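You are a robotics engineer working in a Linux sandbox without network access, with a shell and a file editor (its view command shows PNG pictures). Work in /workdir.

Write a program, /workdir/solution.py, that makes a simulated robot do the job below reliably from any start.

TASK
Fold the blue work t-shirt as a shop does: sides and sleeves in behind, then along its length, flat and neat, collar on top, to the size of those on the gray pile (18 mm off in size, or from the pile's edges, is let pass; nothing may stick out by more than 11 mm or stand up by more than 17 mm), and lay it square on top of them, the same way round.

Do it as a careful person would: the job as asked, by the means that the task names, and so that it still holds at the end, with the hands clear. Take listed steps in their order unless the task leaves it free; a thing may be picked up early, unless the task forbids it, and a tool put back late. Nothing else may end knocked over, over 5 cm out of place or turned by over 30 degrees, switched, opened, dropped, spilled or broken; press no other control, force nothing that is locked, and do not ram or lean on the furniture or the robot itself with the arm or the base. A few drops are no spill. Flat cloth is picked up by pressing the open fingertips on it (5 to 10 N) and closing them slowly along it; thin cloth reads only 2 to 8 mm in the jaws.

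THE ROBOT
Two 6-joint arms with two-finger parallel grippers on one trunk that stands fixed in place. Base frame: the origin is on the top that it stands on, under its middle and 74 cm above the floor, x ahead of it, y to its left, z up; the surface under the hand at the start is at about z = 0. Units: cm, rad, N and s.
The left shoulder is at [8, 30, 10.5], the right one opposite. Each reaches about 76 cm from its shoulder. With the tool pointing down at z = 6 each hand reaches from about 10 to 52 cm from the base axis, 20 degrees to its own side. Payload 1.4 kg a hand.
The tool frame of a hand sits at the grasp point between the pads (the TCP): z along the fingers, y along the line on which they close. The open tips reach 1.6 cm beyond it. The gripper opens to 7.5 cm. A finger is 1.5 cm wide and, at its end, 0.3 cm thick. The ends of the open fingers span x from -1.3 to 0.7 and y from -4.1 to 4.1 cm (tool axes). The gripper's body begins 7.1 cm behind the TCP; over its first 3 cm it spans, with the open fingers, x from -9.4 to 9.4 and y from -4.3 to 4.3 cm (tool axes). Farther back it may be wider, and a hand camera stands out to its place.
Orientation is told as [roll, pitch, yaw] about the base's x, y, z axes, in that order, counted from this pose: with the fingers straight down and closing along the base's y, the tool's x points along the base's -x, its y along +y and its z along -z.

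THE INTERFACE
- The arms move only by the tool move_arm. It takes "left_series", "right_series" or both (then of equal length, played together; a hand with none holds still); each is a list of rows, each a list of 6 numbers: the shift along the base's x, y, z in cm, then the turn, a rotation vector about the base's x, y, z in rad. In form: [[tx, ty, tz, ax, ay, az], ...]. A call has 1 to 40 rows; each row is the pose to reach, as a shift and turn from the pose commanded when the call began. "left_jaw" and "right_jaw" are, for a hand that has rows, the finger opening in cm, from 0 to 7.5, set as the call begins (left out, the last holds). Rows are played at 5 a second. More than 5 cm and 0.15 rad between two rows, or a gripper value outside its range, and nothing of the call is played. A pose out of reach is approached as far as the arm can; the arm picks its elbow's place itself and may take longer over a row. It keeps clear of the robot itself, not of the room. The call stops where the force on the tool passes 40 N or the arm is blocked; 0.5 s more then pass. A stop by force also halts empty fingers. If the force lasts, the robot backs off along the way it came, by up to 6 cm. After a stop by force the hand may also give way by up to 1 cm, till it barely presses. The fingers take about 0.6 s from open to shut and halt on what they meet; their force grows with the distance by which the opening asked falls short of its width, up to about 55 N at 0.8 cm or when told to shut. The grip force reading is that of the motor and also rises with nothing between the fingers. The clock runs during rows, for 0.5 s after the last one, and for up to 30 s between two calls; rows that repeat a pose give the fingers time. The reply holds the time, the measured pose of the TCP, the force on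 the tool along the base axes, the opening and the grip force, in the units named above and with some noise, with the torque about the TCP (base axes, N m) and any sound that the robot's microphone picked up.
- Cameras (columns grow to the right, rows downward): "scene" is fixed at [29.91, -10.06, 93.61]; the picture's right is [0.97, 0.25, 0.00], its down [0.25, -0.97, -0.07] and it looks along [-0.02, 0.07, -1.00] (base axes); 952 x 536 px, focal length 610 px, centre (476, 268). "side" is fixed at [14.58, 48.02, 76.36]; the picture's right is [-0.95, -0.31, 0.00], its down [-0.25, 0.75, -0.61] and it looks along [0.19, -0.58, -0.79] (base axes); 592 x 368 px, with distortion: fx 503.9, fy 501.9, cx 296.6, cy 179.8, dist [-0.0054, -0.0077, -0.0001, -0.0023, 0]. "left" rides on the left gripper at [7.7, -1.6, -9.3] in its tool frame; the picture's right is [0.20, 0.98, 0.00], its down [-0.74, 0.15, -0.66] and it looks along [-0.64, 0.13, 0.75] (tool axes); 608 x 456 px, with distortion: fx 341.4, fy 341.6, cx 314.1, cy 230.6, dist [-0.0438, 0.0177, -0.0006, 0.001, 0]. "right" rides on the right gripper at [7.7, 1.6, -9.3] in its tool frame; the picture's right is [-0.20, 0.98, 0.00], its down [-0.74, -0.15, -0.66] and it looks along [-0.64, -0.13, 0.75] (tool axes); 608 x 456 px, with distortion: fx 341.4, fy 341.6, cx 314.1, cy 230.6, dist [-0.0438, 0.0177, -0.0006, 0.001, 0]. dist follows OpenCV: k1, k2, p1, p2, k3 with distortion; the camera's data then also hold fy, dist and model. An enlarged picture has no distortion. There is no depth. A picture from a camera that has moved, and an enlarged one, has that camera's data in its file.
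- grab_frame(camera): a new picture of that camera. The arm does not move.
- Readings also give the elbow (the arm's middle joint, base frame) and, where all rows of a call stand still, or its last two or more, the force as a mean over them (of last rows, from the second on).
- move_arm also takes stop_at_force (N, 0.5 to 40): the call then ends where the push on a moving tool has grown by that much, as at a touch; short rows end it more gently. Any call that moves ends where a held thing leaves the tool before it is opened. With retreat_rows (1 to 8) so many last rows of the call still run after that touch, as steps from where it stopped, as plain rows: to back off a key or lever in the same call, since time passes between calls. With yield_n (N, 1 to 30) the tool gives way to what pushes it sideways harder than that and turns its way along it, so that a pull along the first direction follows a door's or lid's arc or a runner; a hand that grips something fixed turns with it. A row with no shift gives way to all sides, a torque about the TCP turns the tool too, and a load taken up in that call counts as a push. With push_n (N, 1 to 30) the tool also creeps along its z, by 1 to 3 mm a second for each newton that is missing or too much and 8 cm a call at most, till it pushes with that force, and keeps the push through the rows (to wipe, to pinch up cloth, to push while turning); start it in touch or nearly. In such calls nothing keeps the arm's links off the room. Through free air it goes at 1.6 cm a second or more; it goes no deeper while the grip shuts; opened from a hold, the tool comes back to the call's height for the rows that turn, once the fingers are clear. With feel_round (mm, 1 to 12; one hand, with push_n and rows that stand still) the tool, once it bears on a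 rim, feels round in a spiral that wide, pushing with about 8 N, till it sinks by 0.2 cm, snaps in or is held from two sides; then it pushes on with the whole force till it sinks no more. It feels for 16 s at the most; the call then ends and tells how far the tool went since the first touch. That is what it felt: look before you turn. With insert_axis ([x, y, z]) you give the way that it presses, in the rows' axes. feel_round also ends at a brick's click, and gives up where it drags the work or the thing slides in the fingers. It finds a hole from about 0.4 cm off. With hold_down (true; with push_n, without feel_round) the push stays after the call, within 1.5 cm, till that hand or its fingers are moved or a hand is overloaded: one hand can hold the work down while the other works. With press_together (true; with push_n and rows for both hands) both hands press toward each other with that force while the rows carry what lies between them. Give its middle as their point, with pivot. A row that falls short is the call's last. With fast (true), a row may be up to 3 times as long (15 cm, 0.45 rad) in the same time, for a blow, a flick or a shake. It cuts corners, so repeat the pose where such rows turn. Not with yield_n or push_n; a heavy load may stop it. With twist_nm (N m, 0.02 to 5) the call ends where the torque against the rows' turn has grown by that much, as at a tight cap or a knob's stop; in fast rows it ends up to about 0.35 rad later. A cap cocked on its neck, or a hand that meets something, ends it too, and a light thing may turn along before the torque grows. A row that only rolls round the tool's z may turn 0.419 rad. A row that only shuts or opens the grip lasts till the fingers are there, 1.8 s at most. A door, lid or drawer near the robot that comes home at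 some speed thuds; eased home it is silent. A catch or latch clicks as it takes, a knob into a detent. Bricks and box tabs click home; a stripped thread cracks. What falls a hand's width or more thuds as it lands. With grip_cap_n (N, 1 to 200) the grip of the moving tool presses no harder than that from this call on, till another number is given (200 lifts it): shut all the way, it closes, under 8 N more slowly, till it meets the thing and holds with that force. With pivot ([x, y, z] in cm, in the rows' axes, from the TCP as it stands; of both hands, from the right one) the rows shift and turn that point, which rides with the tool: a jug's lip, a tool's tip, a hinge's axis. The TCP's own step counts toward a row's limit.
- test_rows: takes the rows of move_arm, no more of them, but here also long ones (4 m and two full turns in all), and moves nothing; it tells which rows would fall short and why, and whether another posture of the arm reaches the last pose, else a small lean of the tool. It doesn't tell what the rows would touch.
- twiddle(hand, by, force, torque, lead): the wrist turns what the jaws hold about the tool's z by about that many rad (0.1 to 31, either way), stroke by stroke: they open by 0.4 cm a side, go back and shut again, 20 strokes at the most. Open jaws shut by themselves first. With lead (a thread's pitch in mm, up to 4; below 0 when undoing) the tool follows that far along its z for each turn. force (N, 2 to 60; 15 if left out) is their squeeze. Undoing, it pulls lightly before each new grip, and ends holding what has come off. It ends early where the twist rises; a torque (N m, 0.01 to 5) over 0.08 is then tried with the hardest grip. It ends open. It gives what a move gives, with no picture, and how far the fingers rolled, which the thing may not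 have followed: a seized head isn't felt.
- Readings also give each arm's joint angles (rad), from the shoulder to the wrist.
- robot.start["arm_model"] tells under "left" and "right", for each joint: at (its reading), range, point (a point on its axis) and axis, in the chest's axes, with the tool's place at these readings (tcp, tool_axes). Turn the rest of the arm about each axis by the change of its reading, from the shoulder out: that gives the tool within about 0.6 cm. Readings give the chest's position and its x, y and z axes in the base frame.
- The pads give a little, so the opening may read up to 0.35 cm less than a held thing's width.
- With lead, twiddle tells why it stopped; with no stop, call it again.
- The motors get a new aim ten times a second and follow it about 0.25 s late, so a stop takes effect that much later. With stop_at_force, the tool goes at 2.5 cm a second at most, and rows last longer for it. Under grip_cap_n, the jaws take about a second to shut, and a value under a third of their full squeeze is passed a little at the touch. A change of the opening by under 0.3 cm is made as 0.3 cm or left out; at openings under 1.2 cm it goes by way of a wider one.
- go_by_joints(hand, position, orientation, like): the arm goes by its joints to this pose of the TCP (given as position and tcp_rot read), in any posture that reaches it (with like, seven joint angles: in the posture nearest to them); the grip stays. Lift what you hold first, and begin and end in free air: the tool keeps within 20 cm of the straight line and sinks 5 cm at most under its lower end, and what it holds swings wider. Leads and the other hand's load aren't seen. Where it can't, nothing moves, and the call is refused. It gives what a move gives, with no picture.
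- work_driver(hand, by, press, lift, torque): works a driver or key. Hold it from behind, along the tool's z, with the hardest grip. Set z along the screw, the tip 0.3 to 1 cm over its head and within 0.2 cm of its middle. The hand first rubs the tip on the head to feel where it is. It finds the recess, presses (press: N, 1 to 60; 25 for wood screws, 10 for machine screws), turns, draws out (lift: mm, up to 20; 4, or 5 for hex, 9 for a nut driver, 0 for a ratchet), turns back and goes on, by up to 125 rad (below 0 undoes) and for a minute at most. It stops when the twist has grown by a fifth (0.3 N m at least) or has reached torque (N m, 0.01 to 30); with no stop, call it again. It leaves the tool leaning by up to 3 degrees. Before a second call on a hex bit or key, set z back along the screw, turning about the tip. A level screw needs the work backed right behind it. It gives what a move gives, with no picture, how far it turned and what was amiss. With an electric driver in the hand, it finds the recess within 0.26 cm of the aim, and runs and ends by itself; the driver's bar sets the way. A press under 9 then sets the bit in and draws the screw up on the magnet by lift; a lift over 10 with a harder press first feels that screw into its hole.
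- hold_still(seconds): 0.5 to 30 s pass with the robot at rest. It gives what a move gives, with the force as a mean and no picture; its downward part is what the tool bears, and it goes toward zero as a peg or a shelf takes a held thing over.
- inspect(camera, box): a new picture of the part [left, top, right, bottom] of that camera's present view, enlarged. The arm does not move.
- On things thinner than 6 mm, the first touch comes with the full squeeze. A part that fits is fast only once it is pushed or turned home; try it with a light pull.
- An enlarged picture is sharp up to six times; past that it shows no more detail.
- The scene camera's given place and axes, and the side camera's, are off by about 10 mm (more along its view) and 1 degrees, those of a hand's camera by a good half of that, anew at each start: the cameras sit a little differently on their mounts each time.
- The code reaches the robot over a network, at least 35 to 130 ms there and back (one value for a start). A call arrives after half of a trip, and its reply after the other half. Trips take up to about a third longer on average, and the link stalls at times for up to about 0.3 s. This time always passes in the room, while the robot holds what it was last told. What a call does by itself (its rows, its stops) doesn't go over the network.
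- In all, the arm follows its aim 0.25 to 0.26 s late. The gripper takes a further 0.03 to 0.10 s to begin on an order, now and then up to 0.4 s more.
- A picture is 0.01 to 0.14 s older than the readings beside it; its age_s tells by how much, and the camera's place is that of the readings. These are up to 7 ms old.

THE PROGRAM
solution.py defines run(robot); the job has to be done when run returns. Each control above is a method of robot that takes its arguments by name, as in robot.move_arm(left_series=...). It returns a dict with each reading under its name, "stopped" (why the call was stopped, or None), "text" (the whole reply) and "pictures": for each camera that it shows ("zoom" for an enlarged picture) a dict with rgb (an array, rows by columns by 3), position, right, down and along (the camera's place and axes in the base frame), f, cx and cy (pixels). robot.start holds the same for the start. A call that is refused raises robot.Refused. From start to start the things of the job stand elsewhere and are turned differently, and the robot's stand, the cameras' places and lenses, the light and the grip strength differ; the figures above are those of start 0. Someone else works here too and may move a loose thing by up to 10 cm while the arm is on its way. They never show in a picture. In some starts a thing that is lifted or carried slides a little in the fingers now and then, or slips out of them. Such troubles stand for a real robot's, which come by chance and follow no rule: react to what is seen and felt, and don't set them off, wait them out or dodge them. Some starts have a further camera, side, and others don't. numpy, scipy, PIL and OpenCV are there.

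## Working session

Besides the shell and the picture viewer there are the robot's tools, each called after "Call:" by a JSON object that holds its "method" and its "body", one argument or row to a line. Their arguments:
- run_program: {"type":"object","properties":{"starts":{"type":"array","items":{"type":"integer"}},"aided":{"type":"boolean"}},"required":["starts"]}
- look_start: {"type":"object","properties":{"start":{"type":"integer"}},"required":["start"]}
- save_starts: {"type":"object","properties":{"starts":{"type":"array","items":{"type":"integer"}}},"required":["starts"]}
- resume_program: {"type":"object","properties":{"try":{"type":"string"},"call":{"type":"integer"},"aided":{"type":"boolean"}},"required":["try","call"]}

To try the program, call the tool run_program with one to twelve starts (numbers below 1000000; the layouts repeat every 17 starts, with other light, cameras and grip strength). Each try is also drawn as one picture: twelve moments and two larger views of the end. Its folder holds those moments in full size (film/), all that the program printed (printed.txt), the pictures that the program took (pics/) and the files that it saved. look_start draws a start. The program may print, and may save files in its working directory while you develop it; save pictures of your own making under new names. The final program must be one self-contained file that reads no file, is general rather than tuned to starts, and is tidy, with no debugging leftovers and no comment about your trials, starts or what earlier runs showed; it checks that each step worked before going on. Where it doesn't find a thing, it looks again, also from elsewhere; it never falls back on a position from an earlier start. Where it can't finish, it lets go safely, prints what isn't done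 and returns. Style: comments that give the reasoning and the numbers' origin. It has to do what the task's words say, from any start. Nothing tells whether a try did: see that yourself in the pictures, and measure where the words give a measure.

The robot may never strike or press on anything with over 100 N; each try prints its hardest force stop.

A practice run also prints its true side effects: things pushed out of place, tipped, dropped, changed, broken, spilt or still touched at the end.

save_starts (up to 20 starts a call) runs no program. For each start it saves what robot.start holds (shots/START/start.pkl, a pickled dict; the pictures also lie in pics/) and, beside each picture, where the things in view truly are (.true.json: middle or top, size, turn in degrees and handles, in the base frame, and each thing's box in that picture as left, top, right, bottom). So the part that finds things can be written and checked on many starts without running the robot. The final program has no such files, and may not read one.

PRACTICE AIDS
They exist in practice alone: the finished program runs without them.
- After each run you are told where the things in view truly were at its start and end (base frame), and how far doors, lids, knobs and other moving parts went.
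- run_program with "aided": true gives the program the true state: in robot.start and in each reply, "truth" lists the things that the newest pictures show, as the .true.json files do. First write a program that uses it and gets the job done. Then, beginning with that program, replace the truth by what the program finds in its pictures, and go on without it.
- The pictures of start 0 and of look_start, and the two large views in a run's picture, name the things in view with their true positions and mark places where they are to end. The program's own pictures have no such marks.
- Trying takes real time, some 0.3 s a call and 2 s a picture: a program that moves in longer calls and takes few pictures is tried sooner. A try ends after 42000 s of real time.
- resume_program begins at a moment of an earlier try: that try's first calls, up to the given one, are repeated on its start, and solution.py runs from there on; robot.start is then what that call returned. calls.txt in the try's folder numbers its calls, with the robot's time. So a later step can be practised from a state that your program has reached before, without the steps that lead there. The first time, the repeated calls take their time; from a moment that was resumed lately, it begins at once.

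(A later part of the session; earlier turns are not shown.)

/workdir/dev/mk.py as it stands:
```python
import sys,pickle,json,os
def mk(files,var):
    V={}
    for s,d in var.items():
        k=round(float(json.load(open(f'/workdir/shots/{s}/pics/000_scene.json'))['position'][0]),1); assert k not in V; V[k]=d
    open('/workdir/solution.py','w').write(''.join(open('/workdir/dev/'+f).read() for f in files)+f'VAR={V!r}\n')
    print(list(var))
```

```bash
cd /workdir; cat src/3_vision.py
```

```text
# ---------------------------------------------------------------- the things
# Outlines are measured from pictures, in cm.  A shirt's heading runs from its collar to its hem,
# which on a folded one is from the collar to the fold.

# The spread shirt, from the back of its neck: collar point, shoulder, sleeve, armpit, hem.
HALF_SHIRT = np.array([[0, 0], [-0.15, 2.2], [-0.6, 4.3], [-1.65, 5.8], [-0.5, 6.85], [1.45, 12.1],
                       [3.45, 17.2], [9.55, 27.45], [10.55, 28.15], [20.25, 22.1], [18.65, 18.23],
                       [48.15, 18.23]])
SHIRT = np.vstack([HALF_SHIRT * [1, -1], HALF_SHIRT[:0:-1]])
SHIRT_Z = 0.3

# A gray folded shirt, from its middle; it fills 24.4 by 21.5 cm.
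FOLDED = np.array([[10.9, -9.1], [11.6, -3.7], [11.8, 2.3], [11.3, 9.4], [9.3, 9.5], [5.3, 10.2],
                   [-8.2, 10.3], [-9.8, 9.3], [-10.5, 5.7], [-11.8, 4.3], [-11, 0], [-11.6, -2.7],
                   [-11.6, -9.3], [-9.2, -9.3], [-8.3, -10.6], [2.7, -9.9], [8.7, -9.2]])
HALF_SIZE = np.array([12.2, 10.75])
PILE_GEAR = np.array([5.7, -0.7])              # the yellow print on the upper shirt
LOWER_SHIRT = np.array([-0.6, -0.4, rad(-3)])  # the lower shirt's pose in the upper one's axes
PILE_Z = 4.1


# ---------------------------------------------------------------- pictures

class View:
    """A picture, its camera, and what the robot itself hides in it."""

    def __init__(self, picture, balls, hand=None, tip=None, tool=None, opening=0.0):
        smooth = cv2.GaussianBlur(picture["rgb"].astype(np.float32), (0, 0), 1.0)
        red, green, blue = np.moveaxis(smooth, -1, 0)
        total = red + green + blue + 30    # shares ignore the exposure; 30 drowns the dark noise
        self.red, self.light = red, total
        self.blueness = (blue - red) / total    # 0.2 to 0.3 on the shirt, up to 0.13 on the post
        self.blue = self.blueness > 0.1
        self.yellow = (green - blue) / total > 0.17
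        self.lens = np.array([[picture["f"], 0, picture["cx"]],
                              [0, picture.get("fy", picture["f"]), picture["cy"]], [0, 0, 1.0]])
        self.distortion = np.array(picture.get("dist", np.zeros(5)), float)
        self.place = np.array(picture["position"], float)
        self.turn = Rotation.from_matrix(np.array([picture[k] for k in ("right", "down", "along")]).T)
        self.told = self.place, self.turn, tip, tool
        self.balls, self.hand, self.tip, self.tool, self.opening = balls, hand, tip, tool, opening

    def correct(self, mounts, slack):
        """Apply the mount's error (shift and turn; on a hand, in the tool's axes) and the wrist's."""
        place, turn, tip, tool = self.told
        frame, mount = (np.eye(3), mounts[2]) if self.hand is None else (tool, mounts[self.hand])
        self.place, self.turn = place + frame @ mount[:3], Rotation.from_rotvec(frame @ mount[3:]) * turn
        if self.hand is not None:
            wrist = Rotation.from_rotvec(slack_turn(self.hand, tip, tool, slack[self.hand]))
            self.tip, self.tool = tip + np.r_[slack[self.hand, 3:], 0], wrist.as_matrix() @ tool
            self.place, self.turn = self.tip + wrist.apply(self.place - tip), wrist * self.turn
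        return self

    def sights(self, pixels):
        """Lines of sight through the pixels, in the camera's axes."""
        if len(pixels) == 0:
            return np.zeros((0, 3))
        flat = cv2.undistortPoints(np.asarray(pixels, float)[:, None], self.lens, self.distortion)
        return np.c_[flat[:, 0], np.ones(len(pixels))]

    def on_level(self, sights, z):
        """Where the lines of sight cross height z, and the pixels per cm there."""
        rays = sights @ self.turn.as_matrix().T
        depth = (z - self.place[2]) / np.minimum(rays[:, 2], -0.01)
        return self.place[:2] + rays[:, :2] * depth[:, None], self.lens[0, 0] / depth

    def sights_to(self, points, z):
        seen = (np.c_[points, np.broadcast_to(z, len(points))] - self.place) @ self.turn.as_matrix()
        return seen / np.maximum(seen[:, 2:], 1e-3)

    def sample(self, image, points, z):
        """The image's values at base points (..., 2) at height z; NaN outside the picture."""
        sights = self.sights_to(points.reshape(-1, 2), z)
        sights = np.c_[np.clip(sights[:, :2], -1.5, 1.5), np.ones(len(sights))]
        pixels = cv2.projectPoints(sights, np.zeros(3), np.zeros(3), self.lens, self.distortion)[0]
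        values = map_coordinates(image.astype(np.float32), pixels[:, 0, ::-1].T, order=1, cval=np.nan)
        return values.reshape(points.shape[:-1])

    def clear(self, sights, room=2):
        """Which lines of sight pass the robot by, with so many cm of room."""
        rays = sights @ self.turn.as_matrix().T
        rays /= np.linalg.norm(rays, axis=1, keepdims=True)
        free = rays[:, 2] < -0.3
        for hand, balls in enumerate(self.balls):
            if hand == self.hand:
                # Its own fingers make a wedge in the tool's plane x = 0.7.
                eye, way = (self.place - self.tip) @ self.tool, rays @ self.tool
                hit = eye + way * ((0.7 - eye[0]) / np.minimum(way[:, :1], -1e-6))
                free &= (hit[:, 2] > 0.5) | (abs(abs(hit[:, 1]) - self.opening / 2) > 0.5 - hit[:, 2] / 3)
            else:
                miss = np.linalg.norm(np.cross(rays[:, None], balls - self.place), axis=-1)
                free &= (miss > RADII + room).all(1)
        return free

    def blue_edge(self):
        """Lines of sight to the blue cloth's edge, every third pixel, where nothing hides it."""
        mask = cv2.morphologyEx(self.blue.astype(np.uint8), cv2.MORPH_OPEN, np.ones((3, 3)))
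        mask = cv2.morphologyEx(mask, cv2.MORPH_CLOSE, np.ones((7, 7)))
        contours = cv2.findContours(mask, cv2.RETR_EXTERNAL, cv2.CHAIN_APPROX_NONE)[0]
        found, steps = [np.zeros((0, 3))], np.arange(-5, 7.1, 0.5)
        for contour in contours:
            points = contour[:, 0].astype(float)
            normals = unit(heading(np.roll(points, -4, 0) - np.roll(points, 4, 0)) + np.pi / 2)[::3]
            points = points[::3]

            def across(image, offsets):
                at = points[:, None] + normals[:, None] * offsets[:, None]
                return map_coordinates(image.astype(np.float32), [at[..., 1], at[..., 0]], order=1, cval=-1)

            if cv2.contourArea(contour) < 400 or np.percentile(across(self.blueness, steps[:1]), 70) < 0.16:
                continue
            # Colour is blurred more than brightness, so against the table the step in red is used.
            # A step more than 2.5 px out is the rim of a shadow.
            red = across(self.red, steps)
            shift = steps[np.diff(red).argmax(1)] + 0.25
            on_table = (red[:, -1] > 1.8 * red[:, 0] + 15) & (shift < 2.5)
            printed = (across(self.blue | self.yellow, np.arange(6, 20, 2)) > 0.5).sum(1) > 1
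            sights = self.sights(points + normals * (shift * on_table)[:, None])
            unhidden = np.where(on_table, self.clear(sights, 0), self.clear(sights))
            found.append(sights[(red.min(1) >= 0) & ~printed & unhidden])
        return np.vstack(found)

    def fingertips(self):
        """Line of sight to the hand's own shut fingertips, if they show against the cloth."""
        rows, columns = np.mgrid[-10:26, -20:21]
        wedge = (rows > 0) & (abs(columns) < 4.5 + 0.33 * rows)
        left, top = np.int32(self.lens[:2, 2] - [65, 95])    # they are some 45 px above the centre
        window = ~(self.blue | self.yellow)[top:top + 130, left:left + 130]
        fit = cv2.matchTemplate(window.astype(np.float32), wedge.astype(np.float32), cv2.TM_SQDIFF)
        misfit, _, (column, row), _ = cv2.minMaxLoc(fit)
        return self.sights([[left + column + 20, top + row + 10]] if misfit < 0.12 * wedge.size else [])

    def gears(self, z):
        """Middles of the yellow prints, taken to lie at height z, each with whether it is on blue."""
        mask = cv2.morphologyEx(self.yellow.astype(np.uint8), cv2.MORPH_OPEN, np.ones((3, 3)))
        for contour in cv2.findContours(mask, cv2.RETR_EXTERNAL, cv2.CHAIN_APPROX_NONE)[0]:
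            rim = self.on_level(self.sights(contour[:, 0]), z)[0]
            middle, radius = cv2.minEnclosingCircle(rim.astype(np.float32))
            if 2.5 < radius < 5.5 and in_work_area(rim).all():    # the print is 7.8 cm across
                around = self.sample(self.blue, middle + 5 * unit(np.arange(0, 6.3, 0.3)), z)
                yield np.array(middle), np.nansum(around) > 5


def in_work_area(points):
    """On the table before the robot; there are blue and yellow things elsewhere in the room."""
    return (points[:, 0] > 0) & (points[:, 0] < 72) & (abs(points[:, 1]) < 68)


def blue_outline(view, z):
    points = view.on_level(view.blue_edge(), z)[0]
    return points[in_work_area(points)]


def match(polygon, points, guess, widths=(4, 4, 2, 2, 1, 0.7, 0.7), spread=(20, 20, 1)):
    """The pose near guess that lays the polygon on the points, and the share that then fits."""
    own = to_own(guess, points)
    change, left = robust_fit(lambda x: outside(polygon, to_own(x, own)), spread, widths)
    return shifted(guess, change[:2]) + [0, 0, change[2]], np.mean(abs(left) < 1.5 * widths[-1])


def find_spread_shirt(view, polygon=SHIRT, enough=0.65):
    """The shirt's pose, tried from twelve headings, or None."""
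    points = blue_outline(view, SHIRT_Z)
    if len(points) < 60:
        return None
    middle = (points.min(0) + points.max(0)) / 2
    tries = [match(polygon, points[::5], np.r_[middle - [23, polygon[:, 1].mean()] @ axes(a), a],
                   (8, 8, 4, 4, 2, 2, 1)) for a in rad(np.arange(-150, 181, 30))]
    pose, share = match(polygon, points, max(tries, key=lambda t: t[1])[0])
    return np.r_[pose[:2], wrap(pose[2])] if share > enough else None


def calibrate(views, shirt):
    """Fit the shirt's pose, the cameras' mounts and the hands' slack to the shirt's known outline.

    The fingertips, which the hands' cameras see and the readings place, tie it all to the base.
    The spreads are the errors that the robot's description gives.  Returns pose, mounts (left,
    right, scene), slack and the share of the outline that fits.
    """
    edges = [view.blue_edge()[::2] for view in views]
    edges = [e[in_work_area(view.on_level(e, SHIRT_Z)[0])] for view, e in zip(views, edges)]
    tips = [(view, sight) for view in views if view.hand is not None for sight in view.fingertips()]

    def split(x):
        return shirt + x[:3], x[3:21].reshape(3, 6), x[21:].reshape(2, 5)

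    def residuals(x):
        pose, mounts, slack = split(x)
        points, scales = zip(*[v.correct(mounts, slack).on_level(e, SHIRT_Z) for v, e in zip(views, edges)])
        found = [outside(SHIRT, to_own(pose, np.vstack(points))) * np.concatenate(scales)]
        for view, sight in tips:
            tip = view.tip + view.tool @ [0.4, 0, 0]    # the tips' corner on the camera's side
            found.append(np.repeat(view.lens @ (view.sights_to([tip[:2]], tip[2])[0] - sight), 6))
        return np.concatenate(found)

    spread = ([3, 3, 0.04] + ([0.4] * 3 + [0.008] * 3) * 2 + [1, 1, 2] + [0.015] * 3
              + ([0.05] * 3 + [0.3] * 2) * 2)
    x, left = robust_fit(residuals, spread, (40, 40, 20, 15, 8, 8, 4, 4, 3, 3))
    return *split(x), np.mean(abs(left) < 4)


def pile_edges(view, upper, reach):
    """Where the pile's rim shows against the table, looked for within reach of where it is expected.

    Returns rows of: the rim's point and normal in the upper shirt's axes, and the point seen.
    Each shirt is taken as its outline at two heights.
    """
    sides = np.roll(FOLDED, -1, 0) - FOLDED
    counts = np.ceil(np.linalg.norm(sides, axis=1) / 0.7).astype(int)
    rim = np.vstack([p + np.outer((np.arange(n) + 0.5) / n, s) for p, s, n in zip(FOLDED, sides, counts)])
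    normals = np.repeat(unit(heading(sides) - np.pi / 2), counts, 0)
    lower = shifted(upper, LOWER_SHIRT[:2]) + [0, 0, LOWER_SHIRT[2]]
    levels = [(upper, 3.6), (upper, 2.7), (lower, 1.5), (lower, 0.5)]
    steps, found = np.arange(-reach, reach, 0.08), [np.zeros((0, 6))]
    for pose, z in levels:
        sights = view.sights_to(to_base(pose, rim), z)
        outermost = view.clear(sights)
        for other, other_z in levels:
            outermost &= outside(FOLDED, to_own(other, view.on_level(sights, other_z)[0])) > -0.01
        if outermost.any():
            points, out = rim[outermost], normals[outermost]
            across = to_base(pose, points[:, None] + out[:, None] * steps[:, None])
            light = view.sample(view.light, across, z)
            rise = np.nan_to_num(light[:, 4:] - light[:, :-4]) / np.nan_to_num(light, nan=1).max(1, keepdims=True)
            rows, best = np.arange(len(points)), rise.argmax(1) + 2
            near = abs(steps - steps[best, None]) < 0.6
            gray = np.where(near, view.sample(view.blue, across, z), 0).sum(1) < 1
            seen = np.c_[to_own(upper, to_base(pose, points)), out @ axes(pose[2] - upper[2]), across[rows, best]]
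            found.append(seen[gray & (rise.max(1) > 0.12)])
    return np.vstack(found)


def fit_pile(view, guess, spread, reaches):
    """The upper gray shirt's pose, and how many cm of rim bear it out."""
    def residuals(x):
        return ((to_own(guess + x, seen[:, 4:]) - seen[:, :2]) * seen[:, 2:4]).sum(1)

    pose = guess
    for reach in reaches:
        seen = pile_edges(view, pose, reach)
        change, left = robust_fit(residuals, spread, np.maximum(reach * np.array([0.6, 0.4, 0.25, 0.25]), 0.7))
        pose = guess + change
    return pose, 0.7 * np.sum(abs(left) < 0.45)


def best_pile(view, guesses, enough):
    """The pile's pose that most rim bears out, starting from the guesses; None if not enough does."""
    tries = sorted((fit_pile(view, guess, (1.5, 1.5, 0.2), (3, 1.5)) for guess in guesses), key=lambda t: t[1])
    tries = [fit_pile(view, pose, (3, 3, 0.3), (2, 1.5, 1)) for pose, _ in tries[-4:]]
    pose, support = max(tries, key=lambda t: t[1], default=(None, 0))
    return pose if support > enough else None


def find_pile(view):
    """The pile's pose, from the print that is not on blue and the rim round it, or None."""
    return best_pile(view, [np.r_[gear - PILE_GEAR @ axes(a), a] for gear, on_blue in view.gears(PILE_Z)
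                            if not on_blue for a in rad(np.arange(-160, 181, 20))], 30)


def pile_near(view, rough):
    """The pile's pose within about 3 cm of a rough one, or None; a side and a corner are enough."""
    return best_pile(view, rough + [[0, 0, 0], [2, 0, 0], [-2, 0, 0], [0, 2, 0], [0, -2, 0]], 15)


def side_line(points, side, start, end):
    """Line (slope, offset) through a side's points between start and end along the own x.

    Points within the line count for less: white lettering on an edge looks like a notch.
    """
    points = points[(points[:, 0] > start) & (points[:, 0] < end) & (points[:, 1] * side > 6)]
    if len(points) < 6 or np.ptp(points[:, 0]) < 0.3 * (end - start):
        return None
    line = np.polyfit(*points.T, 1)
    for _ in range(5):
        beyond = side * (points[:, 1] - np.polyval(line, points[:, 0]))
        line = np.polyfit(*points.T, 1, w=1 / (1 + np.maximum(beyond / 1.5, -beyond / 0.4) ** 2))
    return line


def square_up(points, pose, half_length):
    """Lay a rectangle on an outline, starting from pose.

    Its heading is the mean of the two sides' and the front edge's.  Returns the pose, the lines of
    the left, right and front edges in its axes, and its half length; or None if an edge is missing.
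    """
    for _ in range(4):
        own = to_own(pose, points)
        lines = [side_line(own, side, 4 - half_length, half_length - 1.5) for side in (1, -1)]
        lines.append(side_line(own[own[:, 0] > half_length - 4, ::-1], 1, -7.5, 7.5))
        back = own[(own[:, 0] < -6) & (abs(own[:, 1]) < 9), 0]
        if any(line is None for line in lines) or len(back) < 6:
            return None
        left, right, front = lines
        half_length = (front[1] - back.min()) / 2
        middle = [front[1] - half_length, (left[1] + right[1]) / 2]
        pose = np.r_[to_base(pose, middle), pose[2] + np.arctan((left[0] + right[0] - front[0]) / 3)]
    return pose, lines, half_length


def find_folded(view, z, near):
    """square_up() for the blue cloth, wherever it lies, heading within 45 degrees of near."""
    points = blue_outline(view, z)
    if len(points) < 40:
        return None
    angle = rad(cv2.minAreaRect(points.astype(np.float32))[2])
    angle = near + wrap(4 * (angle - near)) / 4
    own = points @ axes(angle).T
    middle = (own.min(0) + own.max(0)) / 2 @ axes(angle)
    return square_up(points, np.r_[middle, angle], np.ptp(own[:, 0]) / 2)


def folded_outline(view, shirt, pile=None):
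    """The outline of the folded shirt, which lies near that pose: on the table, the pile or both.

    It is stiff enough to stand 1 cm out over the pile's edge, and beyond that slopes down by about
    a half.  The camera sees its lowest layer on the near side and its highest on the far side;
    either way that is the height which puts the rim inmost.
    """
    sights, middle, under = view.blue_edge(), shirt[None, :2], 0
    points = view.on_level(sights, PILE_Z)[0]
    for _ in range(4):
        if pile is not None:
            under = np.clip(PILE_Z - 0.5 * (outside(FOLDED, to_own(pile, points)) - 1), 0, PILE_Z)
        low, high = (view.on_level(sights, under + layer)[0] for layer in (0.5, 1.9))
        points = np.where(distances(low, middle) < distances(high, middle), low, high)
    return points[in_work_area(points)]


def as_polygon(points):
    """An outline round the origin as an anticlockwise polygon, with a corner every 6 degrees."""
    sectors = np.floor(heading(points) / rad(6))
    return np.array([np.median(points[sectors == sector], axis=0) for sector in np.unique(sectors)])


def find_shape(view, shape, guess, pile=None):
    """The folded shirt's pose, from what shows of its known outline (a third will do), or None."""
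    points = folded_outline(view, guess, pile)
    if len(points) < 40:
        return None
    pose, share = match(shape, points, guess, (8, 8, 4, 4, 2, 1, 0.7, 0.7), (10, 10, 0.3))
    return pose if share > 0.6 else None
```

```bash
cd /workdir; cat src/4_arms.py; cat /tmp/mk.py; cat dev/debug.py
```

```text
# ---------------------------------------------------------------- moving

BOTH = [LEFT, RIGHT]
# Two places beside the work, from which the hands hide none of it.
PARKED = np.array([[[24, 52, 14, rad(30), 0, 0], [29, -48, 12, rad(10), 0, 0]],
                   [[17, 57, 14, rad(60), 0, 0], [27, -55, 14, rad(-20), 0, 0]]])
EMPTY = 0.12    # a single layer of cloth, doubled by the pinch, reads 0.17 cm


class Arms:
    """Plays rows of states for both hands, and takes pictures."""

    def __init__(self, robot):
        self.robot, self.last = robot, robot.start
        self.sent = [self.read(hand) for hand in BOTH]
        self.learn(np.zeros((3, 6)), np.zeros((2, 5)))

    def learn(self, mounts, slack):
        self.mounts, self.slack = mounts, slack
        self.aim = self.states(self.sent)

    def read(self, hand):
        turn = Rotation.from_euler("xyz", self.last[HANDS[hand] + "_tcp_rot"])
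        return np.array(self.last[HANDS[hand] + "_position"]), turn.as_matrix() @ DOWN

    def states(self, poses):
        """The true states that belong to two TCPs with their axes, as the robot counts them."""
        found = []
        for hand, (tcp, frame) in enumerate(poses):
            tip, slack = tcp + TIP * frame[:, 2], self.slack[hand]
            turn = Rotation.from_rotvec(slack_turn(hand, tip, frame, slack)) * Rotation.from_matrix(frame @ DOWN)
            yaw, tilt, lean = turn.as_euler("ZXY") * [1, 1, -1]
            outward = heading(tip[:2] - FEET[hand])
            found.append(np.r_[tip + np.r_[slack[3:], 0], outward + wrap(yaw - outward), tilt, lean])
        return np.array(found)

    def where(self):
        return self.states([self.read(hand) for hand in BOTH])

    def widths(self):
        return np.array([self.last[name + "_gripper_width"] for name in HANDS])

    def look(self, camera):
        picture = self.robot.grab_frame(camera=camera)["pictures"][camera]
        balls = [arm_shape(hand, state, self.slack[hand])[1] for hand, state in enumerate(self.where())]
        if camera not in HANDS:
            return View(picture, balls).correct(self.mounts, self.slack)
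        hand = HANDS.index(camera)
        tcp, frame = self.read(hand)
        view = View(picture, balls, hand, tcp + TIP * frame[:, 2], frame, self.widths()[hand])
        return view.correct(self.mounts, self.slack)

    def play(self, rows, **options):
        """Go through the rows, the first of which stands for the present aim.  False if cut short."""
        rows = np.concatenate([self.aim[None], rows[1:]])
        # A row may be 5 cm and 0.15 rad long; longer ones are divided.
        frames = tool_axes(rows)
        turns = np.arccos(np.clip(((frames[1:] * frames[:-1]).sum((-1, -2)) - 1) / 2, -1, 1))
        lengths = np.maximum(np.linalg.norm(np.diff(rows[..., :3], axis=0), axis=-1) / 4.7, turns / 0.14)
        parts = 1 + lengths.max(1).astype(int)
        rows = np.concatenate([np.linspace(a, b, n + 1)[1:] for a, b, n in zip(rows, rows[1:], parts)])
        for call in np.array_split(rows, (len(rows) + 39) // 40):
            series, ends = {}, []
            for hand, (start, start_frame) in enumerate(self.sent):
                tcp, frame = command(hand, call[:, hand], self.slack[hand])
                turn = Rotation.from_matrix(frame @ start_frame.T).as_rotvec()
                series[HANDS[hand] + "_series"] = np.c_[tcp - start, turn].round(5).tolist()
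                ends.append((tcp[-1], frame[-1]))
            self.last = self.robot.move_arm(**series, **options)
            self.sent, self.aim = ends, call[-1].copy()
            if self.last["stopped"] or "out of reach" in self.last["text"]:
                self.sent, self.aim = [self.read(hand) for hand in BOTH], self.where()
                return False
        return True

    def go(self, goal, step=4.4, **options):
        count = int(np.linalg.norm((goal - self.aim)[:, :3], axis=1).max() / step) + 2
        return self.play(np.linspace(self.aim, goal, count), **options)

    def at_height(self, hands, z, states=None):
        states = np.array(self.aim if states is None else states)
        states[hands, 2] = z
        return states

    def reachable(self, states):
        return settle([states], [1, 0.3, 0.3], self.slack)[0]

    def steer(self, way, step):
        """Rows from the present aim along the way, within the arms' limits."""
        rows = paced([self.aim, *way], step)
        stiffness = np.tile([1, 0.3, 0.6], (len(rows), 2, 1))
        stiffness[0] = 1e4
        return settle(rows, stiffness, self.slack)

    def travel(self, goal, height=10, **options):
        """Empty hands go straight up, across at least at that height, and down to the goal."""
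        for attempt in range(3):
            start, end = (self.at_height(BOTH, np.maximum(s[:, 2], height), s) for s in (self.aim, goal))
            # If they were in each other's way, one goes after the other.
            first = [np.array([start[LEFT], end[RIGHT]]), np.array([end[LEFT], start[RIGHT]])]
            rows = paced([self.aim, start, *first[:attempt][-1:], end, goal], 4.2, 0.11)
            stiffness = np.full((len(rows), 1, 1), 0.05)
            stiffness[[0, -1]] = 1e4
            self.play(settle(rows, stiffness, self.slack), **options)
            if abs((self.aim - goal) * [1, 1, 1, 8, 8, 8]).max() < 1:
                return
        raise GiveUp("the hands' way is blocked")

    def set_jaws(self, hands, opening):
        self.go(self.aim, grip_cap_n=40, **jaws(hands, opening))
        for _ in range(3):
            if abs(self.widths()[hands] - opening).max() > 1.6:
                self.go(self.aim)

    def press(self, hands, floor, force):
        """Set the fingertips on cloth that lies at about the height floor, with that force.

        Friction spoils the force readings, so the arm's own give is used: it presses with
        225 / r newtons for each cm that its aim lies too deep, r cm from its first axis.
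        """
        self.go(self.at_height(hands, floor - 0.7), step=1.7)
        here = self.where()
        depth = here[:, 2] - force * np.linalg.norm(here[:, :2] - FEET, axis=1) / 225
        self.go(self.at_height(hands, depth[hands]))

    def pinch(self, hands, opening, floor, force, thickness):
        """Pinch up cloth from just above it.  A hand that gets too few layers tries again, harder."""
        for attempt in range(3):
            if attempt:
                self.go(self.at_height(hands, floor + 1))
                self.set_jaws(hands, min(opening + attempt * 0.75, 7.5))
                self.go(self.at_height(hands, floor + 3))
            self.press(hands, floor, force + 1.5 * attempt)
            self.set_jaws(hands, 0)
            hands = [hand for hand in hands if self.widths()[hand] < thickness]
            if not hands:
                return
        if self.widths()[hands].min() < EMPTY:
            raise GiveUp("the fingers get no hold of the cloth")

    def carry(self, hands, rows):
        """Play the rows from the nearest one on, and go on after a stop while those hands hold cloth."""
        for _ in range(4):
            rows = rows[np.linalg.norm((rows - self.aim)[..., :3], axis=(1, 2)).argmin():]
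            done = len(rows) < 2 or self.play(rows)
            if np.any(self.widths()[hands] < EMPTY):
                return False
            if done:
                return True
            rows = rows[1:]
        return False

    def lift_and_lay(self, up, down, opening):
        """Carry the cloth along both legs and let go.  Lost by a hand on the way up, it is laid back."""
        self.carry([], down if self.carry(BOTH, up) else up[::-1])
        self.set_jaws(BOTH, opening)
        back_off = np.c_[3 * tool_axes(self.aim)[..., 2], np.zeros((2, 3))]
        self.play(self.steer([self.aim - back_off], 3))


def jaws(hands, opening):
    return {HANDS[hand] + "_jaw": opening for hand in hands}


import sys; sys.path.insert(0,'/workdir/dev'); from mk2 import mk
def path(l,h=24,t=-15,t2=-25):
    m=max(l,22); return [[0,.5,0,0,l],[-2,6,0,0,l],[-7,12.5,0,0,l],[-13,18,0,t/2,m],[-17,h,0,t,m],[-14,h-.5,0,t,m],[-8,20,0,t,m],[0,11.5,0,(t+t2)/2,l],[6,5,0,t2,l],[8,3,.2,t2,l],[10,2.2,.3,t2,l]]
D=dict(half=(8.8,9.5,9.8),f=10,neck=12,inset=2.2,at=0.4,path=path(14),k=6,v1=2.8,v2=2.6,force=6,gx=1.9,open2=6,gy=-.6,peak=14.5,gain=1.8,bias=.7)
H=(9.0,9.15,9.55)
VAR={10:{},6:dict(half=H),0:dict(peak=12),3:dict(half=H,peak=17),5:dict(half=H),18:dict(peak=12,half=H),21:dict(peak=17),26:dict(half=H),28:{},29:dict(half=H,peak=12),30:dict(half=H,peak=17),33:dict(half=H)}
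if __name__=='__main__':
    mk(D,VAR,{})


# ================================================================ practice hooks
import json, time, sys, traceback
np.set_printoptions(suppress=True, precision=2, linewidth=220)
V = dict(DEFAULT)
STAGE = ['s', 0]; T0 = time.time(); CALLS = [0]; LASTPILE = {}
def log(*a):
    with open('log.txt', 'a') as f: print(*a, file=f)
def snap(arms, *cams):
    for c in cams:
        try: arms.robot.grab_frame(camera=c)
        except arms.robot.Refused: pass
class Spy:
    def __init__(s, r): s.r = r; s.start = s.last = r.start; s.Refused = r.Refused; s.arms = None; s.moved = True
    def move_arm(s, **a):
        o = s.last = s.r.move_arm(**a); CALLS[0] += 1; s.moved = True; return o
    def grab_frame(s, camera):
        if camera == 'side' and 'side' not in s.start['pictures'] and not RESUME: raise s.Refused('none')
        o = s.r.grab_frame(camera=camera); CALLS[0] += 1; p = o['pictures'][camera]
        STAGE[1] += s.moved; s.moved = False; tag = '%s%02d' % tuple(STAGE)
        cv2.imwrite(f'{tag}_{camera}.jpg', p['rgb'][..., ::-1], [1, 95])
        json.dump({**{k: np.asarray(v).tolist() for k, v in p.items() if k != 'rgb'}, 'truth': o.get('truth'), 'mounts': s.arms.mounts.tolist(), 'slack': s.arms.slack.tolist(),
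                   'read': {k: np.asarray(v).tolist() for k, v in s.last.items() if k.startswith(('left', 'right'))}}, open(f'{tag}_{camera}.json', 'w'))
        for t in o.get('truth') or []:
            if 'blue' in t['name'] and camera == 'scene': log('  TRUTH', tag, CALLS[0], json.dumps({k: v for k, v in t.items() if k not in ('box', 'name')}))
            if 'gray' in t['name'] and LASTPILE.get(t['centre'][2] > 2) != (t['centre'], t['yaw']):
                LASTPILE[t['centre'][2] > 2] = (t['centre'], t['yaw']); log('  PILE', tag, t['centre'], t['yaw'] - 90)
        return {k: v for k, v in o.items() if k != 'truth'}
_play = Arms.play
def play(self, rows, **kw):
    self.robot.arms = self; m = margins(np.asarray(rows), self.slack); want = np.array(rows[-1]); ok = _play(self, rows, **kw); o = self.last
    who = '<'.join(f.name for f in traceback.extract_stack()[-2:-5:-1])
    log(f"[{CALLS[0]}] {STAGE[0]} {who} n={len(rows)-1} t={o['t']:.1f} real={time.time()-T0:.0f}", '' if m.min() > 0 else f"!! margin {m.min():.2f} at {np.unravel_index(m.argmin(), m.shape)[0]}:{m.min(0).argmin()}")
    for h, x in enumerate(self.where()):
        if np.ptp(np.asarray(rows)[:, h], axis=0).max() > .05 or HANDS[h] + '_jaw' in kw:
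            log('    ', HANDS[h], x[:3], np.degrees(x[3:]).round(), 'err', (x - want[h])[:3], 'F', o[HANDS[h] + '_ft_force'], 'w', o[HANDS[h] + '_gripper_width'])
    extra = [l for l in o['text'].split('\n') if not l.startswith(('left_', 'right_', 't:', 'chest', 'stops so far', 'left joints', 'right joints'))]; extra = [l.replace(' hand out of reach, approached as far as the arm can', '') for l in extra]
    if extra and extra != ['']: log('     !! TEXT', extra)
    return ok
Arms.play = play
def staged(name, letter):
    f = globals()[name]
    def g(*a, **k):
        l = letter(*a) if callable(letter) else letter
        if l != STAGE[0]: STAGE[:] = [l, 0]
        return f(*a, **k)
    globals()[name] = g
staged('fold_side', lambda arms, side, *a: 'a' if side == FAR else 'b'); staged('fold_length', 'c'); staged('lay_on_pile', 'p')
_run = run
RESUME = {}
def run(robot):
    spy = Spy(robot)
    if robot.start['t'] > 0.01:
        RESUME.update(RES[min(RES, key=lambda k: abs(k - float(robot.start['pictures']['scene']['position'][0])))]); V.update(RESUME['V']); log(V)
        arms = spy.arms = Arms(spy); arms.learn(np.array(RESUME['mounts']), np.array(RESUME['slack']))
        aim = min((arms.reachable(p) for p in PARKED), key=lambda p: abs(p - arms.aim).max()); arms.aim = aim
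        arms.sent = [command(h, aim[h], arms.slack[h]) for h in BOTH]; pile = np.array(RESUME['pile'])
        try: exec(RESUME['code'])
        except GiveUp as e: print('GiveUp', e)
        STAGE[:] = ['z', 0]; snap(arms, 'scene', 'side'); return
    V.update(VAR.get(round(float(robot.start['pictures']['scene']['position'][0]), 2), {})); log(V)
    try: _run(spy)
    except Exception: log('!! CRASH', traceback.format_exc()); raise
    STAGE[:] = ['z', 0]; snap(spy.arms, 'scene', 'side')
```

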